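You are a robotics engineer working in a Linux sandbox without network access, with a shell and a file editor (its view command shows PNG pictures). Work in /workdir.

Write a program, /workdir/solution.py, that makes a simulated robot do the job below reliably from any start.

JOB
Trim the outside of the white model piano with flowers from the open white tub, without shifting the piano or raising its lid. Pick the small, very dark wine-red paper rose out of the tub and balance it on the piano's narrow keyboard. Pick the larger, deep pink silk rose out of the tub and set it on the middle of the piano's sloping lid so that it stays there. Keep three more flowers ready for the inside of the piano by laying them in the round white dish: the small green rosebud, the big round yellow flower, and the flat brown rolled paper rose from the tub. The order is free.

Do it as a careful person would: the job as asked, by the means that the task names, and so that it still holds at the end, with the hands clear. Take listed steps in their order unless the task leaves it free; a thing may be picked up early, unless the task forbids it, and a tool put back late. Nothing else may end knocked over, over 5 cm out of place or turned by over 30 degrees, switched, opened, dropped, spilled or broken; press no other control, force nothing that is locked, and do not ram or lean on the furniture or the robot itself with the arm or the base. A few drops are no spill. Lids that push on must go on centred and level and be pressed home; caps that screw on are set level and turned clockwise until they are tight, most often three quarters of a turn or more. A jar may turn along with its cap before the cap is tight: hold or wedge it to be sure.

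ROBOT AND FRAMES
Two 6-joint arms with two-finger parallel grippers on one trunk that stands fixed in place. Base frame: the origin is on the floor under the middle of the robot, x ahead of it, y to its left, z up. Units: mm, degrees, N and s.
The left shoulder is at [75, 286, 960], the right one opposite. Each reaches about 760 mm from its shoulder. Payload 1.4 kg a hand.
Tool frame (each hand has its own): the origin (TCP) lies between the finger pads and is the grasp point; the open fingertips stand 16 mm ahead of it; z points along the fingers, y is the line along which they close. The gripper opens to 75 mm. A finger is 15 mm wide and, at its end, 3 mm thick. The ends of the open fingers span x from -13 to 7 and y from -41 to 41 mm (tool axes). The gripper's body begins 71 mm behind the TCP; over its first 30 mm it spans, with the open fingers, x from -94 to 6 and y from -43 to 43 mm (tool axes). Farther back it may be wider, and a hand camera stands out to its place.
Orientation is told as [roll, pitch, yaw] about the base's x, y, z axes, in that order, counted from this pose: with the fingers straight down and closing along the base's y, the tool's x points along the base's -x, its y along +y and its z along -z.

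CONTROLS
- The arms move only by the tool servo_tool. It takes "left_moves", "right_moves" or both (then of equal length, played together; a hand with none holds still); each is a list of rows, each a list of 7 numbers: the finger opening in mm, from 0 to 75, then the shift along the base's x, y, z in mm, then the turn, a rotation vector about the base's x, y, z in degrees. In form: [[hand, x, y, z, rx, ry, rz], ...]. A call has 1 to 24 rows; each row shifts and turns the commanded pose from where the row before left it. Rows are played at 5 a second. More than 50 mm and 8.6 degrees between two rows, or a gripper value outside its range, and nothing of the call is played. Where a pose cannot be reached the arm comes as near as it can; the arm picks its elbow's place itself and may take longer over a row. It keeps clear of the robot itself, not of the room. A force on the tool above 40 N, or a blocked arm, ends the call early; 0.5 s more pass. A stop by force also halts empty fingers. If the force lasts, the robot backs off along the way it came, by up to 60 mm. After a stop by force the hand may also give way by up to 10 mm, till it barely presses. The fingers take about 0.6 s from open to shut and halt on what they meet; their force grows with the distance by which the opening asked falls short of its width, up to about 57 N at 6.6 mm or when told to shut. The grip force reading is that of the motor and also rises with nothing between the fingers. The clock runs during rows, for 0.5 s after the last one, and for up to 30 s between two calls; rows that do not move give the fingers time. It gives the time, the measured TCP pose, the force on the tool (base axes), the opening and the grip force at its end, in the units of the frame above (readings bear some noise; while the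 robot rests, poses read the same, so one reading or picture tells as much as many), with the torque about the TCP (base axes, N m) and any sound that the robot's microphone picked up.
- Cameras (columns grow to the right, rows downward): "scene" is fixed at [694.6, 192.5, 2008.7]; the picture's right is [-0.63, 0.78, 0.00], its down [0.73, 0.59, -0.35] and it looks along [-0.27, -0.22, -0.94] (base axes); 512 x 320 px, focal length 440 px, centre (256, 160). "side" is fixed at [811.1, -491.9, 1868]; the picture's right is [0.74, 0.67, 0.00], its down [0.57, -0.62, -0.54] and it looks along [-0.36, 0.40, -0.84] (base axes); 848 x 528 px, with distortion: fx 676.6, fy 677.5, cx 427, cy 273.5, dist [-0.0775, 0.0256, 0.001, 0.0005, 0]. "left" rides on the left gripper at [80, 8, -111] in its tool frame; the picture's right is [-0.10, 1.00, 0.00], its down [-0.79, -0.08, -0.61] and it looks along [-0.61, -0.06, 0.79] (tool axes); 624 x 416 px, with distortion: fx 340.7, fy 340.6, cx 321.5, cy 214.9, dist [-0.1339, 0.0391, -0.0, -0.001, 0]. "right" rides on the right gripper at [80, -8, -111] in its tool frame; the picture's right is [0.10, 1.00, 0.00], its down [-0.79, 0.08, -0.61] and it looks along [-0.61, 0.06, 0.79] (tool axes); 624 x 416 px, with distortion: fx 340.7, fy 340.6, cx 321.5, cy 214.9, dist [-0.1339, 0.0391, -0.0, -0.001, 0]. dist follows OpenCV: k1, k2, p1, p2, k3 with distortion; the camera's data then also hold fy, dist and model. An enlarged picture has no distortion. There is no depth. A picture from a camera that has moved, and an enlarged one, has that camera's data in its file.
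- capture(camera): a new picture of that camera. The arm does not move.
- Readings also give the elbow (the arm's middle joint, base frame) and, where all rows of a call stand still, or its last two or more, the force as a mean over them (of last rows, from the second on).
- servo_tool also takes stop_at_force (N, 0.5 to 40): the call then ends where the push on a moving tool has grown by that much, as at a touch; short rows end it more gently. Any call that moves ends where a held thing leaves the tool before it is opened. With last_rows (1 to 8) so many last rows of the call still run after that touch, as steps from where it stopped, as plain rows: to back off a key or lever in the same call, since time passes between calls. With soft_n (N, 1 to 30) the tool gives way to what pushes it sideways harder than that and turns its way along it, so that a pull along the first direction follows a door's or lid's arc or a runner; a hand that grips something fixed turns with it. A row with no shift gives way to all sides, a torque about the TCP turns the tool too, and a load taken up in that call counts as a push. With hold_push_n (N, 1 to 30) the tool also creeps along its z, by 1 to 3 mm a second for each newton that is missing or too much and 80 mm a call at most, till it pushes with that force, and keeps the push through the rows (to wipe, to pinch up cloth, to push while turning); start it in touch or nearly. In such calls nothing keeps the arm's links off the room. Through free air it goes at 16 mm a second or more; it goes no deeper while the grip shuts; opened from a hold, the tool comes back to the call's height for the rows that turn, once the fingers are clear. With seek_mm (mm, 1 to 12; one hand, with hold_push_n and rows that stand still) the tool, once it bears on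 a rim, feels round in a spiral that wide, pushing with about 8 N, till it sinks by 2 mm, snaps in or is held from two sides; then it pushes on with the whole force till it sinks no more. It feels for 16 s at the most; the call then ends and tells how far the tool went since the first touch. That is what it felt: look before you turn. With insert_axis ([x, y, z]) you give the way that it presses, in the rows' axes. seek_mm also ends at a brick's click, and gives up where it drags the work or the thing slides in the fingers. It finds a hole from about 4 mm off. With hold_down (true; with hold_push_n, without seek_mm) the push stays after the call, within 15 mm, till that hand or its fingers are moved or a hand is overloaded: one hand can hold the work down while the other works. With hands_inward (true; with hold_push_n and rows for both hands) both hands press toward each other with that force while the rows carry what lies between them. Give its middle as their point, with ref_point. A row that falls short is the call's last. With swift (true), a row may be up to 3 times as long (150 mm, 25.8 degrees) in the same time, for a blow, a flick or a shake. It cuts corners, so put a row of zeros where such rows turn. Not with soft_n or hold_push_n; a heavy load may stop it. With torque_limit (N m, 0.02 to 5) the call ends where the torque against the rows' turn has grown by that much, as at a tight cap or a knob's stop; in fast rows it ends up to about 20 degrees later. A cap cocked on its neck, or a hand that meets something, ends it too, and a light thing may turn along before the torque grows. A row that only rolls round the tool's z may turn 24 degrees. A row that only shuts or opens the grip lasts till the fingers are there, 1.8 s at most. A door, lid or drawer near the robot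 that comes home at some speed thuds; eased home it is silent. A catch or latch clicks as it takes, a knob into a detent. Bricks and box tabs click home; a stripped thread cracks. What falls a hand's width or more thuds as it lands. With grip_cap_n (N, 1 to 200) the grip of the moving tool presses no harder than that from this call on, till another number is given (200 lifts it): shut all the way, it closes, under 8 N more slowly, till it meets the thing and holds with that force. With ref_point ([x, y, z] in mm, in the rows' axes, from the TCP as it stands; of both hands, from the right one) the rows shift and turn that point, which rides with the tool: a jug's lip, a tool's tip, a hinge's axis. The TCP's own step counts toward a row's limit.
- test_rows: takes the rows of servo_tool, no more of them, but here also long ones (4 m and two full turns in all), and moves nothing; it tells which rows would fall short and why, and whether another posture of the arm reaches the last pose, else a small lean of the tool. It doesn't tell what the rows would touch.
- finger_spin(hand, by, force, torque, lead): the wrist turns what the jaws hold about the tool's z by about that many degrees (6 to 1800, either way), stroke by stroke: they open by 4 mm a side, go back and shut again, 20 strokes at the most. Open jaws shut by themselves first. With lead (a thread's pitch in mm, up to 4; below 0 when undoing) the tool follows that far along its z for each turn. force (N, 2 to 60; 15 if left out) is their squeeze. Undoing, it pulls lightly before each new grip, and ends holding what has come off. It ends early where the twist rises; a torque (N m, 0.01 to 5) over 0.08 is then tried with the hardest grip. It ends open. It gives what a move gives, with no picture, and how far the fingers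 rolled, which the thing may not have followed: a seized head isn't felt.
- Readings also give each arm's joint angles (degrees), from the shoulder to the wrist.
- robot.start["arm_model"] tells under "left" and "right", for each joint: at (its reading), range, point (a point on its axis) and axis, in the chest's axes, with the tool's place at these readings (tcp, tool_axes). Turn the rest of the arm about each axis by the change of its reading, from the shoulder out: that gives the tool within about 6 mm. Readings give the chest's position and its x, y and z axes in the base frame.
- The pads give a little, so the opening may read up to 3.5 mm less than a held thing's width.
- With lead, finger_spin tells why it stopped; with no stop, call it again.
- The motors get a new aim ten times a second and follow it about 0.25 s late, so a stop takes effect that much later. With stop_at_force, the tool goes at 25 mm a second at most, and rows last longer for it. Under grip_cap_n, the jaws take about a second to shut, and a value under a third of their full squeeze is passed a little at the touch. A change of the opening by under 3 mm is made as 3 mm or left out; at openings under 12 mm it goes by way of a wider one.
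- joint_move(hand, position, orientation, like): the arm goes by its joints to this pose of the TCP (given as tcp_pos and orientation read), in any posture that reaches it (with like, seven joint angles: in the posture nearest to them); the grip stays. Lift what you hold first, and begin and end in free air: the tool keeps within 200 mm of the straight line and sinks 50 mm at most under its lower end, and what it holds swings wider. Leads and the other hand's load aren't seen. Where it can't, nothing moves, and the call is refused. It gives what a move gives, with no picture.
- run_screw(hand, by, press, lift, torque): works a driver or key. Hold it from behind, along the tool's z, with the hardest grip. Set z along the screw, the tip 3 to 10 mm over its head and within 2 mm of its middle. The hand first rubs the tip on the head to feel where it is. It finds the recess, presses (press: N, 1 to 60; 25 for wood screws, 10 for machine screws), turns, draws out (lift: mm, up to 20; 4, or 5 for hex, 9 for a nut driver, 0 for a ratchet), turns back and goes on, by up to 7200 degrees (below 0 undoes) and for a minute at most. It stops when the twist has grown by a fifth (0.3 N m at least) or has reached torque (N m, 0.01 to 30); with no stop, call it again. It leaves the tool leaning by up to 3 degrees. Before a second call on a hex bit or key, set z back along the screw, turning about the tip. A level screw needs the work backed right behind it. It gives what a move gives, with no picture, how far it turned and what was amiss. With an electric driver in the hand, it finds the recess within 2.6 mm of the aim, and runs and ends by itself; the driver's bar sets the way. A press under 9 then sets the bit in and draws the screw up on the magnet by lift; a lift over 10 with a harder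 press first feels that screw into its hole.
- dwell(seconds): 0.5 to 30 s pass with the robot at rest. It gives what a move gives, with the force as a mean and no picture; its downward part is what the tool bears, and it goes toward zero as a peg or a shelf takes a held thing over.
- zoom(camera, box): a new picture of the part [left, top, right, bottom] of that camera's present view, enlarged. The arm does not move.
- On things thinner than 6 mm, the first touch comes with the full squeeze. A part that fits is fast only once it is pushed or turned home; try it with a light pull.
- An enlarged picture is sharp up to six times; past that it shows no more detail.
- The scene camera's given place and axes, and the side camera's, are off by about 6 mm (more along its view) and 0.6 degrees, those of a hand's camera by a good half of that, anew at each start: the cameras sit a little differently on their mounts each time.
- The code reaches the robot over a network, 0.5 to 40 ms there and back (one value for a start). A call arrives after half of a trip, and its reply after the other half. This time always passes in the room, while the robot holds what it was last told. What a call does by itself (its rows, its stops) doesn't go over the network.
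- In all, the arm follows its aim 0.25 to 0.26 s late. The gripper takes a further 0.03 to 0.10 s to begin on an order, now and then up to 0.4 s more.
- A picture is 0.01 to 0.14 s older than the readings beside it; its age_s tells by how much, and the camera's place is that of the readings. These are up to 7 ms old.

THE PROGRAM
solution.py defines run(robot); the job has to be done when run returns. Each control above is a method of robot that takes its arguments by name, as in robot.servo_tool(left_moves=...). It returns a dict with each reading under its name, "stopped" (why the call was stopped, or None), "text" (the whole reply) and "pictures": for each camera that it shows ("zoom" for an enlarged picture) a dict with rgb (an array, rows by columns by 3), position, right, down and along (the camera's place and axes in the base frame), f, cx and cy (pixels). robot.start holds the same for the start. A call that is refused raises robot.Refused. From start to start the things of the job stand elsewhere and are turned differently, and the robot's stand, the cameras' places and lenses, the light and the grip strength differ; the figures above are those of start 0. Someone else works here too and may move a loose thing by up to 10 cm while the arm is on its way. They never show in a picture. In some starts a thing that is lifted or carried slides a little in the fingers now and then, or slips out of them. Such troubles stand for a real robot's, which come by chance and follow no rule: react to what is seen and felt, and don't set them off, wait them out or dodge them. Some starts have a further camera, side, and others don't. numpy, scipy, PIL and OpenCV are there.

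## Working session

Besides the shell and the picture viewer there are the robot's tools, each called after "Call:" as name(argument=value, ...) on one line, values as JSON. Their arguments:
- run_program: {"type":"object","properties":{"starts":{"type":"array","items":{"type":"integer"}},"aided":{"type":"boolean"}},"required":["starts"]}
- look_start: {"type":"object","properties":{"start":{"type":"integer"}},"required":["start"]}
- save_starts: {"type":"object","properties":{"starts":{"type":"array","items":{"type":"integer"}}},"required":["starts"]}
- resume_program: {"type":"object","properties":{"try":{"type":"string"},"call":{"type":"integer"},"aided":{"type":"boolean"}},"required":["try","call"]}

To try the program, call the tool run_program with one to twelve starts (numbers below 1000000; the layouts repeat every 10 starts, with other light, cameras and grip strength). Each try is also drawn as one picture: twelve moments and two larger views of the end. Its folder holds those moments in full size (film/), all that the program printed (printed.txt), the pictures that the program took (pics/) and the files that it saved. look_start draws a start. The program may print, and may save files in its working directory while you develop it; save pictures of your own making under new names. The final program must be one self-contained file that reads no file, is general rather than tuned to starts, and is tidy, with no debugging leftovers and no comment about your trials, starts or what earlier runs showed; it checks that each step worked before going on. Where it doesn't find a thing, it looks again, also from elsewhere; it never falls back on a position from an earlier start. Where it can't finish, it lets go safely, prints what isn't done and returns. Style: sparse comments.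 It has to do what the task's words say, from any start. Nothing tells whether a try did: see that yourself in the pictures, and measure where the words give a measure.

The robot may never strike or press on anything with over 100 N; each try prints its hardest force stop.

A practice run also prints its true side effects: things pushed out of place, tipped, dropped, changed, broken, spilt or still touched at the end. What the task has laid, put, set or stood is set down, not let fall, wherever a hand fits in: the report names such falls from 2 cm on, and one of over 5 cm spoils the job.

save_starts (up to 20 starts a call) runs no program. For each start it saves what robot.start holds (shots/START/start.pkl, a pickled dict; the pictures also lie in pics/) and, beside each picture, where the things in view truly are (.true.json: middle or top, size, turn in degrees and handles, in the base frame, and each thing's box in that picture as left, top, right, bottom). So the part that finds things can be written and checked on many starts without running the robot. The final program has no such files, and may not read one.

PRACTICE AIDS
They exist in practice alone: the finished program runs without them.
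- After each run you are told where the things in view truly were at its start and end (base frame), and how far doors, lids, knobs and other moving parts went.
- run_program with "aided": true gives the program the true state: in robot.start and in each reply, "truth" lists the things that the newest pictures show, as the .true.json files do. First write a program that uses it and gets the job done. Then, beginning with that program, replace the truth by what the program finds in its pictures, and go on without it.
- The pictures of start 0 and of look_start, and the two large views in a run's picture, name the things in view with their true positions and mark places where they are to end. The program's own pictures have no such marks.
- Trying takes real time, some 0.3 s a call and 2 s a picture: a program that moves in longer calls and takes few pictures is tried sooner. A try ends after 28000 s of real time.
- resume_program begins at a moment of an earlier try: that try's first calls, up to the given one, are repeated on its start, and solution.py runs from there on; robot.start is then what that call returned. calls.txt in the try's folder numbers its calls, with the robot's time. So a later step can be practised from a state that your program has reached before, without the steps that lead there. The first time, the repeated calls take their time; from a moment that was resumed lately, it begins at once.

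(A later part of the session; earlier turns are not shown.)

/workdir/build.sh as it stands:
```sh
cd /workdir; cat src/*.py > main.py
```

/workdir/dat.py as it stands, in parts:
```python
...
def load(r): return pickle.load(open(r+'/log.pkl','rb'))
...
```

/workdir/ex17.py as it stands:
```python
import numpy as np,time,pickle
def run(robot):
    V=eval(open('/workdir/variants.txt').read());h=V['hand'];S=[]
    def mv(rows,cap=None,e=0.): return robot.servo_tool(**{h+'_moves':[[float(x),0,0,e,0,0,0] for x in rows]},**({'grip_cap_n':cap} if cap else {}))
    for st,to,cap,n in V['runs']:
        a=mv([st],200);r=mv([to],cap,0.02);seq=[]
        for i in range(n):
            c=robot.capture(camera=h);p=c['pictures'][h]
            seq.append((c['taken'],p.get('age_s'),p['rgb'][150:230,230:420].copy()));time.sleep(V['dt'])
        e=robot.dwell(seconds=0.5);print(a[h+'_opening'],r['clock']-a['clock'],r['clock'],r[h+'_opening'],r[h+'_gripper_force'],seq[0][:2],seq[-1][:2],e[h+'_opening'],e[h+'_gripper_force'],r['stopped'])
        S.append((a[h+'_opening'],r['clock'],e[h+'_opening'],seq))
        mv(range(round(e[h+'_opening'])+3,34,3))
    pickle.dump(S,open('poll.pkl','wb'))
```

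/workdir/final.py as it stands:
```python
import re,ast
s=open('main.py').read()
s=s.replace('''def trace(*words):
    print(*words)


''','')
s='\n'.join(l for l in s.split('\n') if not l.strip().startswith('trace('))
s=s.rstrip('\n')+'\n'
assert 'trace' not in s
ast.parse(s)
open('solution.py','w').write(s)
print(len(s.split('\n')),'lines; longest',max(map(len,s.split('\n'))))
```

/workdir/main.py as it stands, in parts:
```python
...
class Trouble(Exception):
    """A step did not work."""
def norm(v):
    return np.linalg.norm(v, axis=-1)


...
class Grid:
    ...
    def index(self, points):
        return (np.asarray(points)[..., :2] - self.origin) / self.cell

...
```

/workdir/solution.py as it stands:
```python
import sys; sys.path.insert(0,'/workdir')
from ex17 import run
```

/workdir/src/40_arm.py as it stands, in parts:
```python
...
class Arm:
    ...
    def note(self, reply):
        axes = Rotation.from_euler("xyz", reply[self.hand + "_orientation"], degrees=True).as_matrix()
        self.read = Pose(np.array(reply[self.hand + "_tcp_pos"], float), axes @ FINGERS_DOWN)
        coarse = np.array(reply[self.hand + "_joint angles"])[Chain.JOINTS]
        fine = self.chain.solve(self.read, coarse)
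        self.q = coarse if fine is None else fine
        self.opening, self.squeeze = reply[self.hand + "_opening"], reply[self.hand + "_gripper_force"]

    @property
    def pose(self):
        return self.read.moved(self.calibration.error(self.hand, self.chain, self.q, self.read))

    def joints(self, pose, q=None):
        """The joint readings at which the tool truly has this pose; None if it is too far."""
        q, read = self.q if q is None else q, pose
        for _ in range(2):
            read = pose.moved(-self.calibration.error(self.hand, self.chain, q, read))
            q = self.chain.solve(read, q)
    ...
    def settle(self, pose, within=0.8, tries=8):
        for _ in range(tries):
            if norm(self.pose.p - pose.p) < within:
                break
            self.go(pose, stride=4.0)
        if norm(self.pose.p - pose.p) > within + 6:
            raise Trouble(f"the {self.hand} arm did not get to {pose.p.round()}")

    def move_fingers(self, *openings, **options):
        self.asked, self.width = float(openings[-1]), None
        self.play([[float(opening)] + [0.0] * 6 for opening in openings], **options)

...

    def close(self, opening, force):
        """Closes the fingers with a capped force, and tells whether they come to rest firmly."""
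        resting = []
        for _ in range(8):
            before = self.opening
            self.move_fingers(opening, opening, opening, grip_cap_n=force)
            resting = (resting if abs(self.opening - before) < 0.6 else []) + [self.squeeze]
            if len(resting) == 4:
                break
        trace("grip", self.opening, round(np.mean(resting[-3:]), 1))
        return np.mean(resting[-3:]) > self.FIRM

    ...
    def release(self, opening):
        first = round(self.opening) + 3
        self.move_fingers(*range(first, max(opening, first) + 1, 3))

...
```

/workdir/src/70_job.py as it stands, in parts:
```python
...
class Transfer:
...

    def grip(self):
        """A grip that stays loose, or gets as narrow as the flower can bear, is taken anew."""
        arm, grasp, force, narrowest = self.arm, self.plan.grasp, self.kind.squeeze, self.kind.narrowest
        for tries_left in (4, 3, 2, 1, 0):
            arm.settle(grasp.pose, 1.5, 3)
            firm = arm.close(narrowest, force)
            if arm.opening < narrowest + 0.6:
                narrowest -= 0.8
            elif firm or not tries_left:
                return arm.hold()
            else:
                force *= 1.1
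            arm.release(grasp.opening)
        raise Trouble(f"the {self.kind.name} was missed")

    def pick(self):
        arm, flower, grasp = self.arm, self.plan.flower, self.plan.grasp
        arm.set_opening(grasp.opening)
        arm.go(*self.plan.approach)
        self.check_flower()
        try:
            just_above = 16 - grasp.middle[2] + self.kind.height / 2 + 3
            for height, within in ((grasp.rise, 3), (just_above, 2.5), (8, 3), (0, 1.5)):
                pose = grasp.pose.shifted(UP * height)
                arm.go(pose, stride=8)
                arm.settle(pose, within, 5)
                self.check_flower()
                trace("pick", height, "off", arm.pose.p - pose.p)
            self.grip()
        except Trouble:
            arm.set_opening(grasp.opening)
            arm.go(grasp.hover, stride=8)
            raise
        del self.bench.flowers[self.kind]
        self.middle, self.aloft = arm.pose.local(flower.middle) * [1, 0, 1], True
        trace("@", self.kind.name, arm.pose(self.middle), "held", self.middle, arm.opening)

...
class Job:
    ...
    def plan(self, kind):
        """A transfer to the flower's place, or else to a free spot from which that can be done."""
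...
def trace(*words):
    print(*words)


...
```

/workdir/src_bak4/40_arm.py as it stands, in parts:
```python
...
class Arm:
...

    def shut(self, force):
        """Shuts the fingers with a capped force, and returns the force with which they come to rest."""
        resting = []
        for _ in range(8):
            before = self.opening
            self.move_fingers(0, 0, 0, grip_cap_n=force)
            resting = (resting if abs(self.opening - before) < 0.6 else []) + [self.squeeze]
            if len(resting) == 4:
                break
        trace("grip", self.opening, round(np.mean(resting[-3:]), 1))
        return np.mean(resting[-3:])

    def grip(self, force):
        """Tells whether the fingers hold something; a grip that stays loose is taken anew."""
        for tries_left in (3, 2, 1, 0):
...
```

View /workdir/v/a.png

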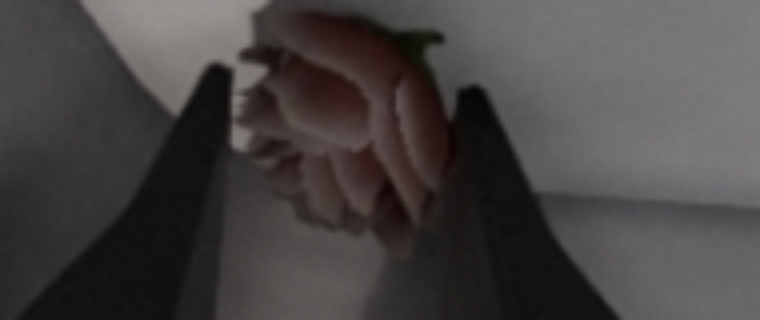

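```bash
cd /workdir && cat > pollv.py <<'E'
import pickle,sys,glob,numpy as np,cv2
np.set_printoptions(linewidth=250)
r=sorted(glob.glob(f'runs/{sys.argv[1]}*'))[0]
S=pickle.load(open(r+'/poll.pkl','rb'))
for a,t,e,seq in S:
    out=[]
    for _,age,im in seq:
        g=im[30:42].astype(float).mean((0,2));th=(g[140:160].mean()+g.min())/2
        k=165
        while g[k]>th:k-=1
        out.append(k+(th-g[k])/(g[k+1]-g[k]))
    out=np.array(out);print(a,e,np.round(e+(out-out[-3:].mean())*0.87,1))
E
python pollv.py 113_; tail -45 runs/113_start228/calls.txt | awk '{printf $2" "}'
```

```text
39.7 19.4 [24.1 24.1 24.1 24.1 24.  24.1 24.  24.1 24.1 24.1 23.7 22.6 22.1 21.7 21.4 21.4 22.2 22.2 21.8 21.3 20.9 20.6 20.2 20.  19.9 19.6 19.5 19.5 19.4 19.4 19.4 19.4 19.4 19.4 19.4 19.4]
38.0 20.6 [21.1 20.9 20.7 20.8 20.7 20.6 20.6 20.6 20.6 20.6 20.6 20.6 20.6 20.6 20.6 20.6 20.6 20.6 20.6 20.6 20.6 20.6 20.7 20.6 20.6 20.6 20.6 20.6 20.6 20.7 20.6 20.6 20.6 20.6 20.6 20.6]
311.8 311.9 311.9 312.9 314.2 315.1 317.2 317.2 317.3 317.3 317.3 317.4 317.4 317.4 317.5 317.5 317.6 317.6 317.6 317.7 317.7 317.7 317.8 317.8 317.8 317.9 317.9 317.9 318.0 318.0 318.0 318.1 318.1 318.1 318.2 318.2 318.2 318.3 318.3 318.4 318.4 318.4 318.5 319.5 320.8 
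```

```bash
cd /workdir && cat > ex18.py <<'E'
import numpy as np,time
def run(robot):
    V=eval(open('/workdir/variants.txt').read());h=V['hand']
    def mv(rows,cap=None): return robot.servo_tool(**{h+'_moves':[[float(x)]+[0.]*6 for x in rows]},**({'grip_cap_n':cap} if cap else {}))
    for seq in V['seqs']:
        out=[]
        for op,cap in seq:
            r=mv([op],cap);o=r[h+'_opening'];s=f"{op}{'c' if cap<100 else ''}>{o}{'!' if r['stopped'] else ''}"
            if op<27:
                R=[robot.dwell(seconds=0.5) for _ in range(3)];r=R[-1]
                s+=(f"/{r[h+'_opening']}" if r[h+'_opening']!=o else '')+f":{np.mean([x[h+'_gripper_force'] for x in R]):.1f}"
            out.append(s)
        print(*out,end=' | ')
        o=round(r[h+'_opening']);mv(range(o+3,33,3))
E
echo "import sys; sys.path.insert(0,'/workdir')
from ex18 import run" > solution.py
echo "dict(hand='right',seqs=[[(36,200),(t,200)] for t in (23,22,22,21,21,20,20,19,19,22,18,18,22,17,22,16,22)])" > variants.txt
```

```text
(no output)
```

Call:
resume_program(try="109_start228", call=239, aided=true)

```text
start 228: the program ran to its end; ended at 414 s after 102 calls; force stops 0; side effects: spare flower broken; picture: runs/114_start228/film.png
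truly, at the start (base frame, mm): wine-red paper rose middle [584.0, -74.0, 775.0], turned -90.0 degrees; piano keyboard top [483.0, 47.0, 821.0], turned -60.0 degrees; pink silk rose middle [510.0, -100.0, 778.0], turned -90.0 degrees; piano lid top top [592.0, 135.0, 873.0], turned -60.0 degrees; green rosebud middle [375.0, -30.0, 773.0], turned -69.0 degrees; trinket dish middle [354.0, -141.0, 772.0], turned 93.0 degrees; yellow ranunculus middle [336.0, 127.0, 775.0], turned 81.0 degrees; rolled paper rose middle [584.0, -127.0, 771.0], turned -90.0 degrees; tall support block middle [520.0, 68.0, 853.0], turned -60.0 degrees; black tub lid middle [380.0, 260.0, 762.0], turned -90.0 degrees; flower tub middle [530.0, -100.0, 789.0], turned -90.0 degrees; piano lid middle [564.0, 113.0, 873.0], turned to 11.9 degrees (shut 12.0, open 96.0); model piano middle [570.0, 100.0, 808.0], turned -60.0 degrees; tall support block middle [625.0, 129.0, 853.0], turned -60.0 degrees
truly, at the end (base frame, mm): wine-red paper rose middle [590.0, -133.0, 774.0], turned -85.0 degrees; piano keyboard top [483.0, 47.0, 821.0], turned -60.0 degrees; pink silk rose middle [588.0, 132.0, 888.0], turned -64.0 degrees; piano lid top top [592.0, 135.0, 873.0], turned -60.0 degrees; green rosebud middle [337.0, -134.0, 781.0], turned -137.0 degrees; trinket dish middle [354.0, -142.0, 772.0], turned 93.0 degrees; yellow ranunculus middle [371.0, -140.0, 783.0], turned 31.0 degrees; rolled paper rose middle [346.0, -165.0, 776.0], turned -10.0 degrees; flower tub middle [533.0, -100.0, 789.0], turned -90.0 degrees; model piano middle [570.0, 100.0, 808.0], turned -60.0 degrees; piano lid middle [564.0, 113.0, 873.0], turned to 11.9 degrees (shut 12.0, open 96.0); art brush middle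 [820.0, -56.0, 765.0], turned 0.0 degrees; sponge middle [850.0, -135.0, 776.0]; tall support block middle [625.0, 129.0, 853.0], turned -60.0 degrees; art brush middle [820.0, -28.0, 765.0], turned 0.0 degrees; art brush middle [820.0, 0.0, 765.0], turned 0.0 degrees
truly, parts that move: piano lid turns from 12 (shut) to 96 (open) degrees: 11.9 at the start, 11.9 to 11.9 on the way, 11.9 at the end
36>35.7 23>22.9!:1.0 | 36>36.0 22>20.6!:1.9 | 36>35.7 22>22.0!:1.3 | 36>36.5 21>20.6!/20.9:0.2 | 36>35.7 21>20.9:0.3 | 36>35.7 20>19.7!:0.6 | 36>36.5 20>19.7!:0.1 | 36>36.0 19>17.4!:1.2 | 36>35.7 19>18.8!:0.8 | 36>35.7 22>21.8:0.1 | 36>36.2 18>17.4!:1.2 | 36>35.7 18>18.0!:0.8 | 36>35.7 22>21.8:0.0 | 36>36.0 17>15.4!:2.5 | 36>36.2 22>22.3:0.0 | 36>36.0 16>13.9!/15.4:2.3 | 36>36.5 22>22.6:0.1 |
```

```bash
cd /workdir && sed -i "s/\[\[float(x),0,0,e,0,0,0\] for x in rows\]}/[[float(x),0,0,0,0,0,0] for x in rows],**({'left_moves':[[53.,0,0,e,0,0,0]]*len(rows)} if e else {})}/; s/mv(\[to\],cap,0.02)/mv([to],cap,3.)/" ex17.py && echo "dict(hand='right',dt=0.02,runs=[(46,0,1.0,70),(44,0,1.0,70),(42,0,2.0,70)])" > variants.txt; echo "import sys; sys.path.insert(0,'/workdir')
from ex17 import run" > solution.py
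```

```text
(no output)
```

Call:
resume_program(try="109_start228", call=239, aided=true)

```text
start 228: the program ran to its end; ended at 328 s after 222 calls; force stops 0; side effects: none; picture: runs/115_start228/film.png
truly, at the start (base frame, mm): wine-red paper rose middle [584.0, -74.0, 775.0], turned -90.0 degrees; piano keyboard top [483.0, 47.0, 821.0], turned -60.0 degrees; pink silk rose middle [510.0, -100.0, 778.0], turned -90.0 degrees; piano lid top top [592.0, 135.0, 873.0], turned -60.0 degrees; green rosebud middle [375.0, -30.0, 773.0], turned -69.0 degrees; trinket dish middle [354.0, -141.0, 772.0], turned 93.0 degrees; yellow ranunculus middle [336.0, 127.0, 775.0], turned 81.0 degrees; rolled paper rose middle [584.0, -127.0, 771.0], turned -90.0 degrees; tall support block middle [520.0, 68.0, 853.0], turned -60.0 degrees; black tub lid middle [380.0, 260.0, 762.0], turned -90.0 degrees; flower tub middle [530.0, -100.0, 789.0], turned -90.0 degrees; piano lid middle [564.0, 113.0, 873.0], turned to 11.9 degrees (shut 12.0, open 96.0); model piano middle [570.0, 100.0, 808.0], turned -60.0 degrees; tall support block middle [625.0, 129.0, 853.0], turned -60.0 degrees
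truly, at the end (base frame, mm): wine-red paper rose middle [585.0, -131.0, 775.0], turned -85.0 degrees; piano keyboard top [483.0, 47.0, 821.0], turned -60.0 degrees; pink silk rose middle [588.0, 132.0, 888.0], turned -64.0 degrees; piano lid top top [592.0, 135.0, 873.0], turned -60.0 degrees; green rosebud middle [337.0, -134.0, 781.0], turned -137.0 degrees; trinket dish middle [354.0, -142.0, 772.0], turned 93.0 degrees; yellow ranunculus middle [371.0, -140.0, 783.0], turned 31.0 degrees; rolled paper rose middle [346.0, -165.0, 776.0], turned -10.0 degrees; flower tub middle [531.0, -101.0, 789.0], turned -90.0 degrees; model piano middle [570.0, 100.0, 808.0], turned -60.0 degrees; piano lid middle [564.0, 113.0, 873.0], turned to 11.9 degrees (shut 12.0, open 96.0); art brush middle [820.0, -56.0, 765.0], turned 0.0 degrees; sponge middle [850.0, -135.0, 776.0]; tall support block middle [625.0, 129.0, 853.0], turned -60.0 degrees; art brush middle [820.0, -28.0, 765.0], turned 0.0 degrees; art brush middle [820.0, 0.0, 765.0], turned 0.0 degrees
truly, parts that move: piano lid turns from 12 (shut) to 96 (open) degrees: 11.9 at the start, 11.9 to 11.9 on the way, 11.9 at the end
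45.8 1.3000000000000114 310.2 30.7 0.1 ('', 0.033) ('', 0.038) 20.0 2.4 None
44.4 0.6999999999999886 316.5 34.5 0.1 ('', 0.026) ('', 0.02) 21.8 1.7 None
41.5 1.3000000000000114 323.6 25.8 0.8 ('', 0.049) ('', 0.034) 18.6 4.7 None
```

```bash
cd /workdir && sed -i 's/k=165/k=185/; s/g\[140:160\].mean()/g[175:189].mean()/' pollv.py && python pollv.py 115_
```

```text
45.8 20.0 [30.9 30.9 30.8 28.2 28.  27.9 28.  28.  28.  25.7 25.7 25.6 25.5 25.4 25.2 25.1 25.  25.  25.  25.  25.  24.9 25.  25.  25.  24.9 24.9 24.9 24.9 24.8 24.9 24.5 23.4 23.5 23.  22.5 22.3 23.1 23.1 23.  23.2 22.2 22.2 21.2 21.  20.7 20.4 20.3 20.1
 20.1 20.  20.  20.  20.  20.  19.9 19.9 19.9 19.9 20.  20.  20.  20.  19.9 20.  20.  19.9 20.  20.  20. ]
44.4 21.8 [34.6 34.6 34.6 34.6 32.4 31.6 31.6 31.6 31.6 31.6 29.3 28.6 28.6 28.6 28.6 28.5 26.  25.9 25.9 25.9 25.9 25.8 25.8 25.8 25.8 25.7 25.7 25.7 25.7 25.6 25.3 24.7 23.9 23.4 23.1 22.8 22.8 22.4 22.1 22.1 22.1 22.  22.  21.9 21.9 21.9 21.8 21.9 21.9
 21.9 21.9 21.8 21.9 21.8 21.8 21.8 21.8 21.8 21.8 21.8 21.8 21.8 21.8 21.8 21.8 21.8 21.8 21.8 21.8 21.8]
41.5 18.6 [26.1 26.1 26.  26.  26.  25.8 25.2 24.7 24.4 24.2 23.9 23.8 23.5 23.4 23.4 23.4 23.3 23.3 23.3 23.3 23.3 23.2 23.2 23.2 23.2 22.7 22.2 21.5 20.8 20.5 20.3 21.4 21.4 21.1 20.6 20.2 19.8 19.5 19.2 19.2 19.2 18.9 18.9 18.8 18.7 18.7 18.7 18.6 18.6
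 18.6 18.6 18.7 18.6 18.6 18.6 18.6 18.7 18.6 18.6 18.6 18.6 18.6 18.6 18.6 18.6 18.6 18.6 18.6 18.6 18.7]
```

```bash
cd /workdir && cat > ex19.py <<'E'
import numpy as np,time
def run(robot):
    V=eval(open('/workdir/variants.txt').read());h=V['hand'];rng=np.random.default_rng()
    def mv(rows,cap=None,hand=h,sh=(0,0,0)): return robot.servo_tool(**{hand+'_moves':[[float(x),*map(float,sh),0,0,0] for x in rows]},**({'grip_cap_n':cap} if cap else {}))
    def wine(r):
        w=[x for x in r['truth'] if 'wine' in x['name']]
        return np.array(w[0]['centre']) if w else None
    def rest(op,cap):
        F=[];o=None
        for _ in range(8):
            r=mv([op]*3,cap) if op<1 or V.get('again',1) else robot.dwell(seconds=0.5)
            F=(F if o is not None and abs(r[h+'_opening']-o)<0.6 else [])+[r[h+'_gripper_force']];o=r[h+'_opening']
            if len(F)==4: break
        return o,np.mean(F[-3:])
    mv([0]*3,200,'left');print('strength',np.mean([mv([0]*2,None,'left')['left_gripper_force'] for _ in range(2)]))
    time.sleep(rng.uniform(0,.1));r=robot.dwell(seconds=0.5);w0=wine(r);p0=np.array(r[h+'_tcp_pos']);yaw=np.radians(r[h+'_orientation'][2]);low=0
    for i in range(V['n']):
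        r=mv([rng.uniform(*V['start'])],200)
        for _ in range(3):
            w=wine(r);d=(w-w0)*[1,1,0] if w is not None and w0 is not None else 0.3*i*np.array([np.cos(yaw),np.sin(yaw),0])
            e=p0+d-r[h+'_tcp_pos']
            if np.linalg.norm(e)<1.8: break
            r=mv([r[h+'_opening']],None,h,e)
        m=V['method']
        if m[0]=='cap': o,F=rest(m[1],m[2]);s=''
        else:
            a=mv([m[1]],200);F=np.mean([robot.dwell(seconds=0.5)[h+'_gripper_force'] for _ in range(3)]);s=f"{a[h+'_opening']}:{F:.1f}>"
            o=a[h+'_opening']
            if F>m[2]: o,F=rest(0,1.0)
        print(f'{s}{o}:{F:.1f}',end=' ')
        mv(range(round(o)+3,33,3))
        low=low+1 if o+F/0.65<V['intact'] else 0
        if low==2: print('BROKEN',i-1);break
E
echo "import sys; sys.path.insert(0,'/workdir')
from ex19 import run" > solution.py
echo "dict(hand='right',n=30,start=(36,42),method=('cap',0,1.0),intact=22.8)" > variants.txt
```

```text
(no output)
```

Call:
resume_program(try="109_start228", call=239, aided=true)

```text
start 228: the program ran to its end; ended at 416 s after 86 calls; force stops 0; side effects: spare flower broken; picture: runs/116_start228/film.png
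truly, at the start (base frame, mm): wine-red paper rose middle [584.0, -74.0, 775.0], turned -90.0 degrees; piano keyboard top [483.0, 47.0, 821.0], turned -60.0 degrees; pink silk rose middle [510.0, -100.0, 778.0], turned -90.0 degrees; piano lid top top [592.0, 135.0, 873.0], turned -60.0 degrees; green rosebud middle [375.0, -30.0, 773.0], turned -69.0 degrees; trinket dish middle [354.0, -141.0, 772.0], turned 93.0 degrees; yellow ranunculus middle [336.0, 127.0, 775.0], turned 81.0 degrees; rolled paper rose middle [584.0, -127.0, 771.0], turned -90.0 degrees; tall support block middle [520.0, 68.0, 853.0], turned -60.0 degrees; black tub lid middle [380.0, 260.0, 762.0], turned -90.0 degrees; flower tub middle [530.0, -100.0, 789.0], turned -90.0 degrees; piano lid middle [564.0, 113.0, 873.0], turned to 11.9 degrees (shut 12.0, open 96.0); model piano middle [570.0, 100.0, 808.0], turned -60.0 degrees; tall support block middle [625.0, 129.0, 853.0], turned -60.0 degrees
truly, at the end (base frame, mm): wine-red paper rose middle [586.0, -126.0, 775.0], turned -83.0 degrees; piano keyboard top [483.0, 47.0, 821.0], turned -60.0 degrees; pink silk rose middle [588.0, 132.0, 888.0], turned -64.0 degrees; piano lid top top [592.0, 135.0, 873.0], turned -60.0 degrees; green rosebud middle [337.0, -134.0, 781.0], turned -137.0 degrees; trinket dish middle [354.0, -142.0, 772.0], turned 93.0 degrees; yellow ranunculus middle [371.0, -140.0, 783.0], turned 31.0 degrees; rolled paper rose middle [346.0, -165.0, 776.0], turned -10.0 degrees; flower tub middle [531.0, -100.0, 789.0], turned -90.0 degrees; model piano middle [570.0, 100.0, 808.0], turned -60.0 degrees; piano lid middle [564.0, 113.0, 873.0], turned to 11.9 degrees (shut 12.0, open 96.0); art brush middle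 [820.0, -56.0, 765.0], turned 0.0 degrees; tall support block middle [625.0, 129.0, 853.0], turned -60.0 degrees; sponge middle [850.0, -135.0, 776.0]; art brush middle [820.0, -28.0, 765.0], turned 0.0 degrees; art brush middle [820.0, 0.0, 765.0], turned 0.0 degrees
truly, parts that move: piano lid turns from 12 (shut) to 96 (open) degrees: 11.9 at the start, 11.9 to 11.9 on the way, 11.9 at the end
strength 41.05
23.2:1.0 19.7:2.6 22.0:1.2 21.8:1.4 22.0:1.5 21.8:1.3 23.2:0.9 19.7:2.9 20.0:2.9 16.8:4.0 15.1:4.0 15.1:4.5 BROKEN 10
```

Call:
resume_program(try="090_start117", call=221, aided=true)

```text
start 117: the program ran to its end; ended at 544 s after 205 calls; force stops 0; side effects: none; picture: runs/117_start117/film.png
truly, at the start (base frame, mm): wine-red paper rose middle [584.0, -24.0, 775.0], turned -90.0 degrees; piano keyboard top [483.0, 97.0, 821.0], turned -60.0 degrees; pink silk rose middle [510.0, -50.0, 778.0], turned -90.0 degrees; piano lid top top [592.0, 185.0, 873.0], turned -60.0 degrees; green rosebud middle [394.0, 92.0, 773.0], turned -12.0 degrees; trinket dish middle [337.0, -88.0, 772.0], turned 72.0 degrees; yellow ranunculus middle [334.0, 27.0, 775.0], turned -157.0 degrees; rolled paper rose middle [584.0, -77.0, 771.0], turned -90.0 degrees; tall support block middle [520.0, 118.0, 853.0], turned -60.0 degrees; piano lid middle [564.0, 163.0, 873.0], turned to 11.9 degrees (shut 12.0, open 96.0); model piano middle [570.0, 150.0, 808.0], turned -60.0 degrees; black tub lid middle [380.0, 310.0, 762.0], turned -90.0 degrees; flower tub middle [530.0, -50.0, 789.0], turned -90.0 degrees; tall support block middle [625.0, 179.0, 853.0], turned -60.0 degrees
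truly, at the end (base frame, mm): wine-red paper rose middle [603.0, 3.0, 776.0], turned -50.0 degrees; piano keyboard top [483.0, 97.0, 821.0], turned -60.0 degrees; pink silk rose middle [585.0, 183.0, 887.0], turned -63.0 degrees; piano lid top top [592.0, 185.0, 873.0], turned -60.0 degrees; green rosebud middle [315.0, -85.0, 781.0], turned -94.0 degrees; trinket dish middle [337.0, -88.0, 772.0], turned 72.0 degrees; yellow ranunculus middle [345.0, -70.0, 784.0], turned 159.0 degrees; rolled paper rose middle [331.0, -111.0, 776.0], turned -8.0 degrees; flower tub middle [537.0, -43.0, 789.0], turned -88.0 degrees; model piano middle [570.0, 150.0, 808.0], turned -60.0 degrees; piano lid middle [564.0, 163.0, 873.0], turned to 11.9 degrees (shut 12.0, open 96.0); tall support block middle [625.0, 179.0, 853.0], turned -60.0 degrees; large wooden heart middle [759.0, 140.0, 761.0], turned -85.0 degrees; art brush middle [820.0, -6.0, 765.0], turned 0.0 degrees; art brush middle [820.0, 22.0, 765.0], turned 0.0 degrees; art brush middle [820.0, 50.0, 765.0], turned 0.0 degrees
truly, parts that move: piano lid turns from 12 (shut) to 96 (open) degrees: 11.9 at the start, 11.9 to 11.9 on the way, 11.9 at the end
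strength 35.35
26.6:0.8 25.9:0.8 26.2:0.7 24.5:1.1 26.2:1.1 25.2:1.2 22.4:3.4 25.9:0.8 25.9:1.2 22.8:2.8 23.4:2.5 24.5:1.9 24.5:1.7 24.1:1.3 23.8:2.1 24.8:1.7 25.9:0.6 26.9:0.9 25.2:1.5 24.8:1.8 27.3:0.8 24.5:1.4 24.8:1.1 26.2:0.7 24.5:1.5 23.8:2.1 22.4:2.2 23.1:0.8 23.8:0.5 0.0:32.2
```

Call:
resume_program(try="081_start31", call=208, aided=true)

```text
start 31: the program ran to its end; ended at 518 s after 198 calls; force stops 0; side effects: none; picture: runs/118_start31/film.png
truly, at the start (base frame, mm): wine-red paper rose middle [534.0, -74.0, 775.0], turned -90.0 degrees; piano keyboard top [433.0, 47.0, 821.0], turned -60.0 degrees; pink silk rose middle [460.0, -100.0, 778.0], turned -90.0 degrees; piano lid top top [542.0, 135.0, 873.0], turned -60.0 degrees; green rosebud middle [316.0, -2.0, 773.0], turned 45.0 degrees; trinket dish middle [280.0, -111.0, 772.0], turned -118.0 degrees; yellow ranunculus middle [304.0, 116.0, 775.0], turned 32.0 degrees; rolled paper rose middle [534.0, -127.0, 771.0], turned -90.0 degrees; tall support block middle [470.0, 68.0, 853.0], turned -60.0 degrees; piano lid middle [514.0, 113.0, 873.0], turned to 11.9 degrees (shut 12.0, open 96.0); model piano middle [520.0, 100.0, 808.0], turned -60.0 degrees; black tub lid middle [330.0, 260.0, 762.0], turned -90.0 degrees; flower tub middle [480.0, -100.0, 789.0], turned -90.0 degrees; tall support block middle [575.0, 129.0, 853.0], turned -60.0 degrees; glass mixing mat middle [563.0, 318.0, 762.0], turned -90.0 degrees
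truly, at the end (base frame, mm): wine-red paper rose middle [553.0, -70.0, 775.0], turned -93.0 degrees; piano keyboard top [433.0, 47.0, 821.0], turned -60.0 degrees; pink silk rose middle [534.0, 132.0, 887.0], turned -63.0 degrees; piano lid top top [542.0, 135.0, 873.0], turned -60.0 degrees; green rosebud middle [257.0, -105.0, 781.0], turned -20.0 degrees; trinket dish middle [280.0, -111.0, 772.0], turned -118.0 degrees; yellow ranunculus middle [292.0, -99.0, 783.0], turned 11.0 degrees; rolled paper rose middle [279.0, -131.0, 776.0], turned -92.0 degrees; flower tub middle [484.0, -99.0, 789.0], turned -90.0 degrees; model piano middle [520.0, 100.0, 808.0], turned -60.0 degrees; piano lid middle [514.0, 113.0, 873.0], turned to 11.9 degrees (shut 12.0, open 96.0); tall support block middle [575.0, 129.0, 853.0], turned -60.0 degrees; art brush middle [770.0, -56.0, 765.0], turned 0.0 degrees; large wooden heart middle [709.0, 90.0, 761.0], turned -85.0 degrees; art brush middle [770.0, -28.0, 765.0], turned 0.0 degrees; art brush middle [770.0, 0.0, 765.0], turned 0.0 degrees
truly, parts that move: piano lid turns from 12 (shut) to 96 (open) degrees: 11.9 at the start, 11.9 to 11.9 on the way, 11.9 at the end
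strength 37.3
23.0:2.5 22.6:3.0 22.6:2.9 25.8:0.8 24.1:1.8 25.8:0.8 22.6:3.2 23.6:2.1 23.8:2.0 24.1:1.9 23.2:2.6 24.3:1.6 26.4:0.9 23.0:2.7 22.4:2.9 23.4:2.4 24.3:1.5 21.9:4.1 26.4:0.7 23.6:2.2 24.3:1.7 26.4:0.7 25.8:1.0 24.3:1.9 24.5:1.4 26.0:0.9 24.3:1.7 23.0:2.9 26.2:0.9 25.1:1.7
```

```bash
cd /workdir && cp src_bak4/50_bench.py src/ && python - <<'E'
p='src/40_arm.py'
s=open(p).read()
a=s.index('    def close(self, opening, force):'); b=s.index('    @property\n    def holding')
s=s[:a]+'''    def shut(self, force):
        """Shuts the fingers with a capped force, and tells whether they come to rest firmly."""
        resting = []
        for _ in range(8):
            before = self.opening
            self.move_fingers(0, 0, 0, grip_cap_n=force)
            resting = (resting if abs(self.opening - before) < 0.6 else []) + [self.squeeze]
            if len(resting) == 4:
                break
        trace("grip", self.opening, round(np.mean(resting[-3:]), 1))
        self.width = self.opening
        return np.mean(resting[-3:]) > self.FIRM

'''+s[b:]
open(p,'w').write(s)
p='src/70_job.py'
s=open(p).read()
a=s.index('    def grip(self):'); b=s.index('    def pick(self):')
s=s[:a]+'''    def grip(self):
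        """A grip that stays loose is taken anew; tightening it on the flower could crush it."""
        arm, grasp, force = self.arm, self.plan.grasp, self.kind.squeeze
        for tries_left in (4, 3, 2, 1, 0):
            arm.settle(grasp.pose, 1.5, 3)
            firm = arm.shut(force)
            if not arm.holding:
                raise Trouble(f"the {self.kind.name} was missed")
            if firm or not tries_left:
                return
            arm.release(grasp.opening)
            force *= 1.1

'''+s[b:]
open(p,'w').write(s)
E
sh build.sh && python final.py && cp solution.py sol_v3.py && wc solution.py && grep -n "PLAN pink" -A14 runs/109_start223/trace.txt | head -40
```

```text
1430 lines; longest 120
 1429  7638 65853 solution.py
3:39 PLAN pink silk rose left (35, 0) 56 bite 9.0 4.2 0.4 [584.3 131.8 876. ]
4-43   sighted [-4.2  0.3  0. ]
5-45 pick 77.0 off [ 0.3  1.2 -1.7]
6-46    true pink [ 500 -130  778  -89    0]
7-47 pick 27.0 off [ 0.   1.  -0.5]
8-48    true pink [ 501 -131  778  -89    0]
9-48    true tub [ 530 -101  789  -90    0]
10-49    true wine [585 -75 775 -90   0]
11-49    true pink [ 503 -132  778  -89    0]
12-49    true rolled [ 585 -129  771  -90    0]
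13-49    true tub [ 531 -102  789  -90    0]
14-50    true wine [587 -77 775 -90   0]
15-50    true pink [ 505 -135  778  -89    0]
16-50    true rolled [ 587 -130  771  -90    0]
17-50    true tub [ 533 -104  789  -90    0]
--
35:97 PLAN pink silk rose left (45, -6) 59 bite 9.0 6.2 1.4 [584.5 131.7 876. ]
36-101   sighted [-1.5 -1.1 -0.5]
37-103 pick 47.0 off [-0.2  1.2 -2.7]
38-105 pick 27.0 off [ 0.1  0.7 -0.2]
39-107 pick 8 off [ 1.  -0.   0.6]
40-110 pick 0 off [ 0.1 -0.  -1.1]
41-111    true pink [ 512 -139  778 -104    0]
42-115    true rolled [ 588 -130  771  -90    0]
43-115 grip 33.3 3.2
44-116   @ pink true-est [ 2.4  1.8 -2.9] tilt 1 held [-0.1 -0.   6.1] 33.3
45-118    true pink [ 513 -140  854 -104    1]
46-119   @ pink true-est [ 2.1 -0.2 -3.7] tilt 1 sure 0.23 seen -0.0 felt 0 N 3.6 33.3
47-120    true pink [585 134 926 -57  12]
48-121   @ pink true-est [ 1.3 -0.2 -0.6] tilt 12 sure 0.79 seen 0.0 felt 0 N 3.3 33.3
49-121   check piano 0.57 0.75
```

```bash
cd /workdir && cmp solution.py sol_v3.py && wc -l solution.py && python -c "import ast;ast.parse(open('solution.py').read())" && ls
```

```text
1429 solution.py
__pycache__
an.py
an2.py
build.sh
cal9.pkl
calfit.py
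dat.py
devlib.py
ends.py
ex1.py
ex10.py
ex11.py
ex12.py
ex13.py
ex14.py
ex15.py
ex16.py
ex17.py
ex18.py
ex19.py
ex2.py
ex3.py
ex4.py
ex5.py
ex6.py
ex7.py
ex8.py
ex9.pkl
ex9.py
ex9s.py
final.py
fr.py
fr2.py
fr3.pkl
fr3.py
grips.py
harness.py
inject.txt
kin.py
m4.pkl
main.py
meas.py
mkset.py
mont.py
off.py
ortho.py
phase.pkl
phase.py
pics
pollv.py
reg.py
rel.py
revive.py
rp.py
runs
set.pkl
shots
slips.py
slips2.py
sol_v1.py
sol_v2.py
sol_v3.py
solution.py
src
src_bak1
src_bak2
src_bak3
src_bak4
start0
stub.py
summ.py
sv.py
sv2.py
t1.py
t10.py
t11.py
t12.py
t13.py
t14.py
t15.py
t16.py
t17.py
t18.py
t2.py
t20.py
t3.py
t4.py
t5.py
t6.py
t7.py
t8.py
t9.py
tr.py
v
variants.txt
w.pkl
zs.py
```

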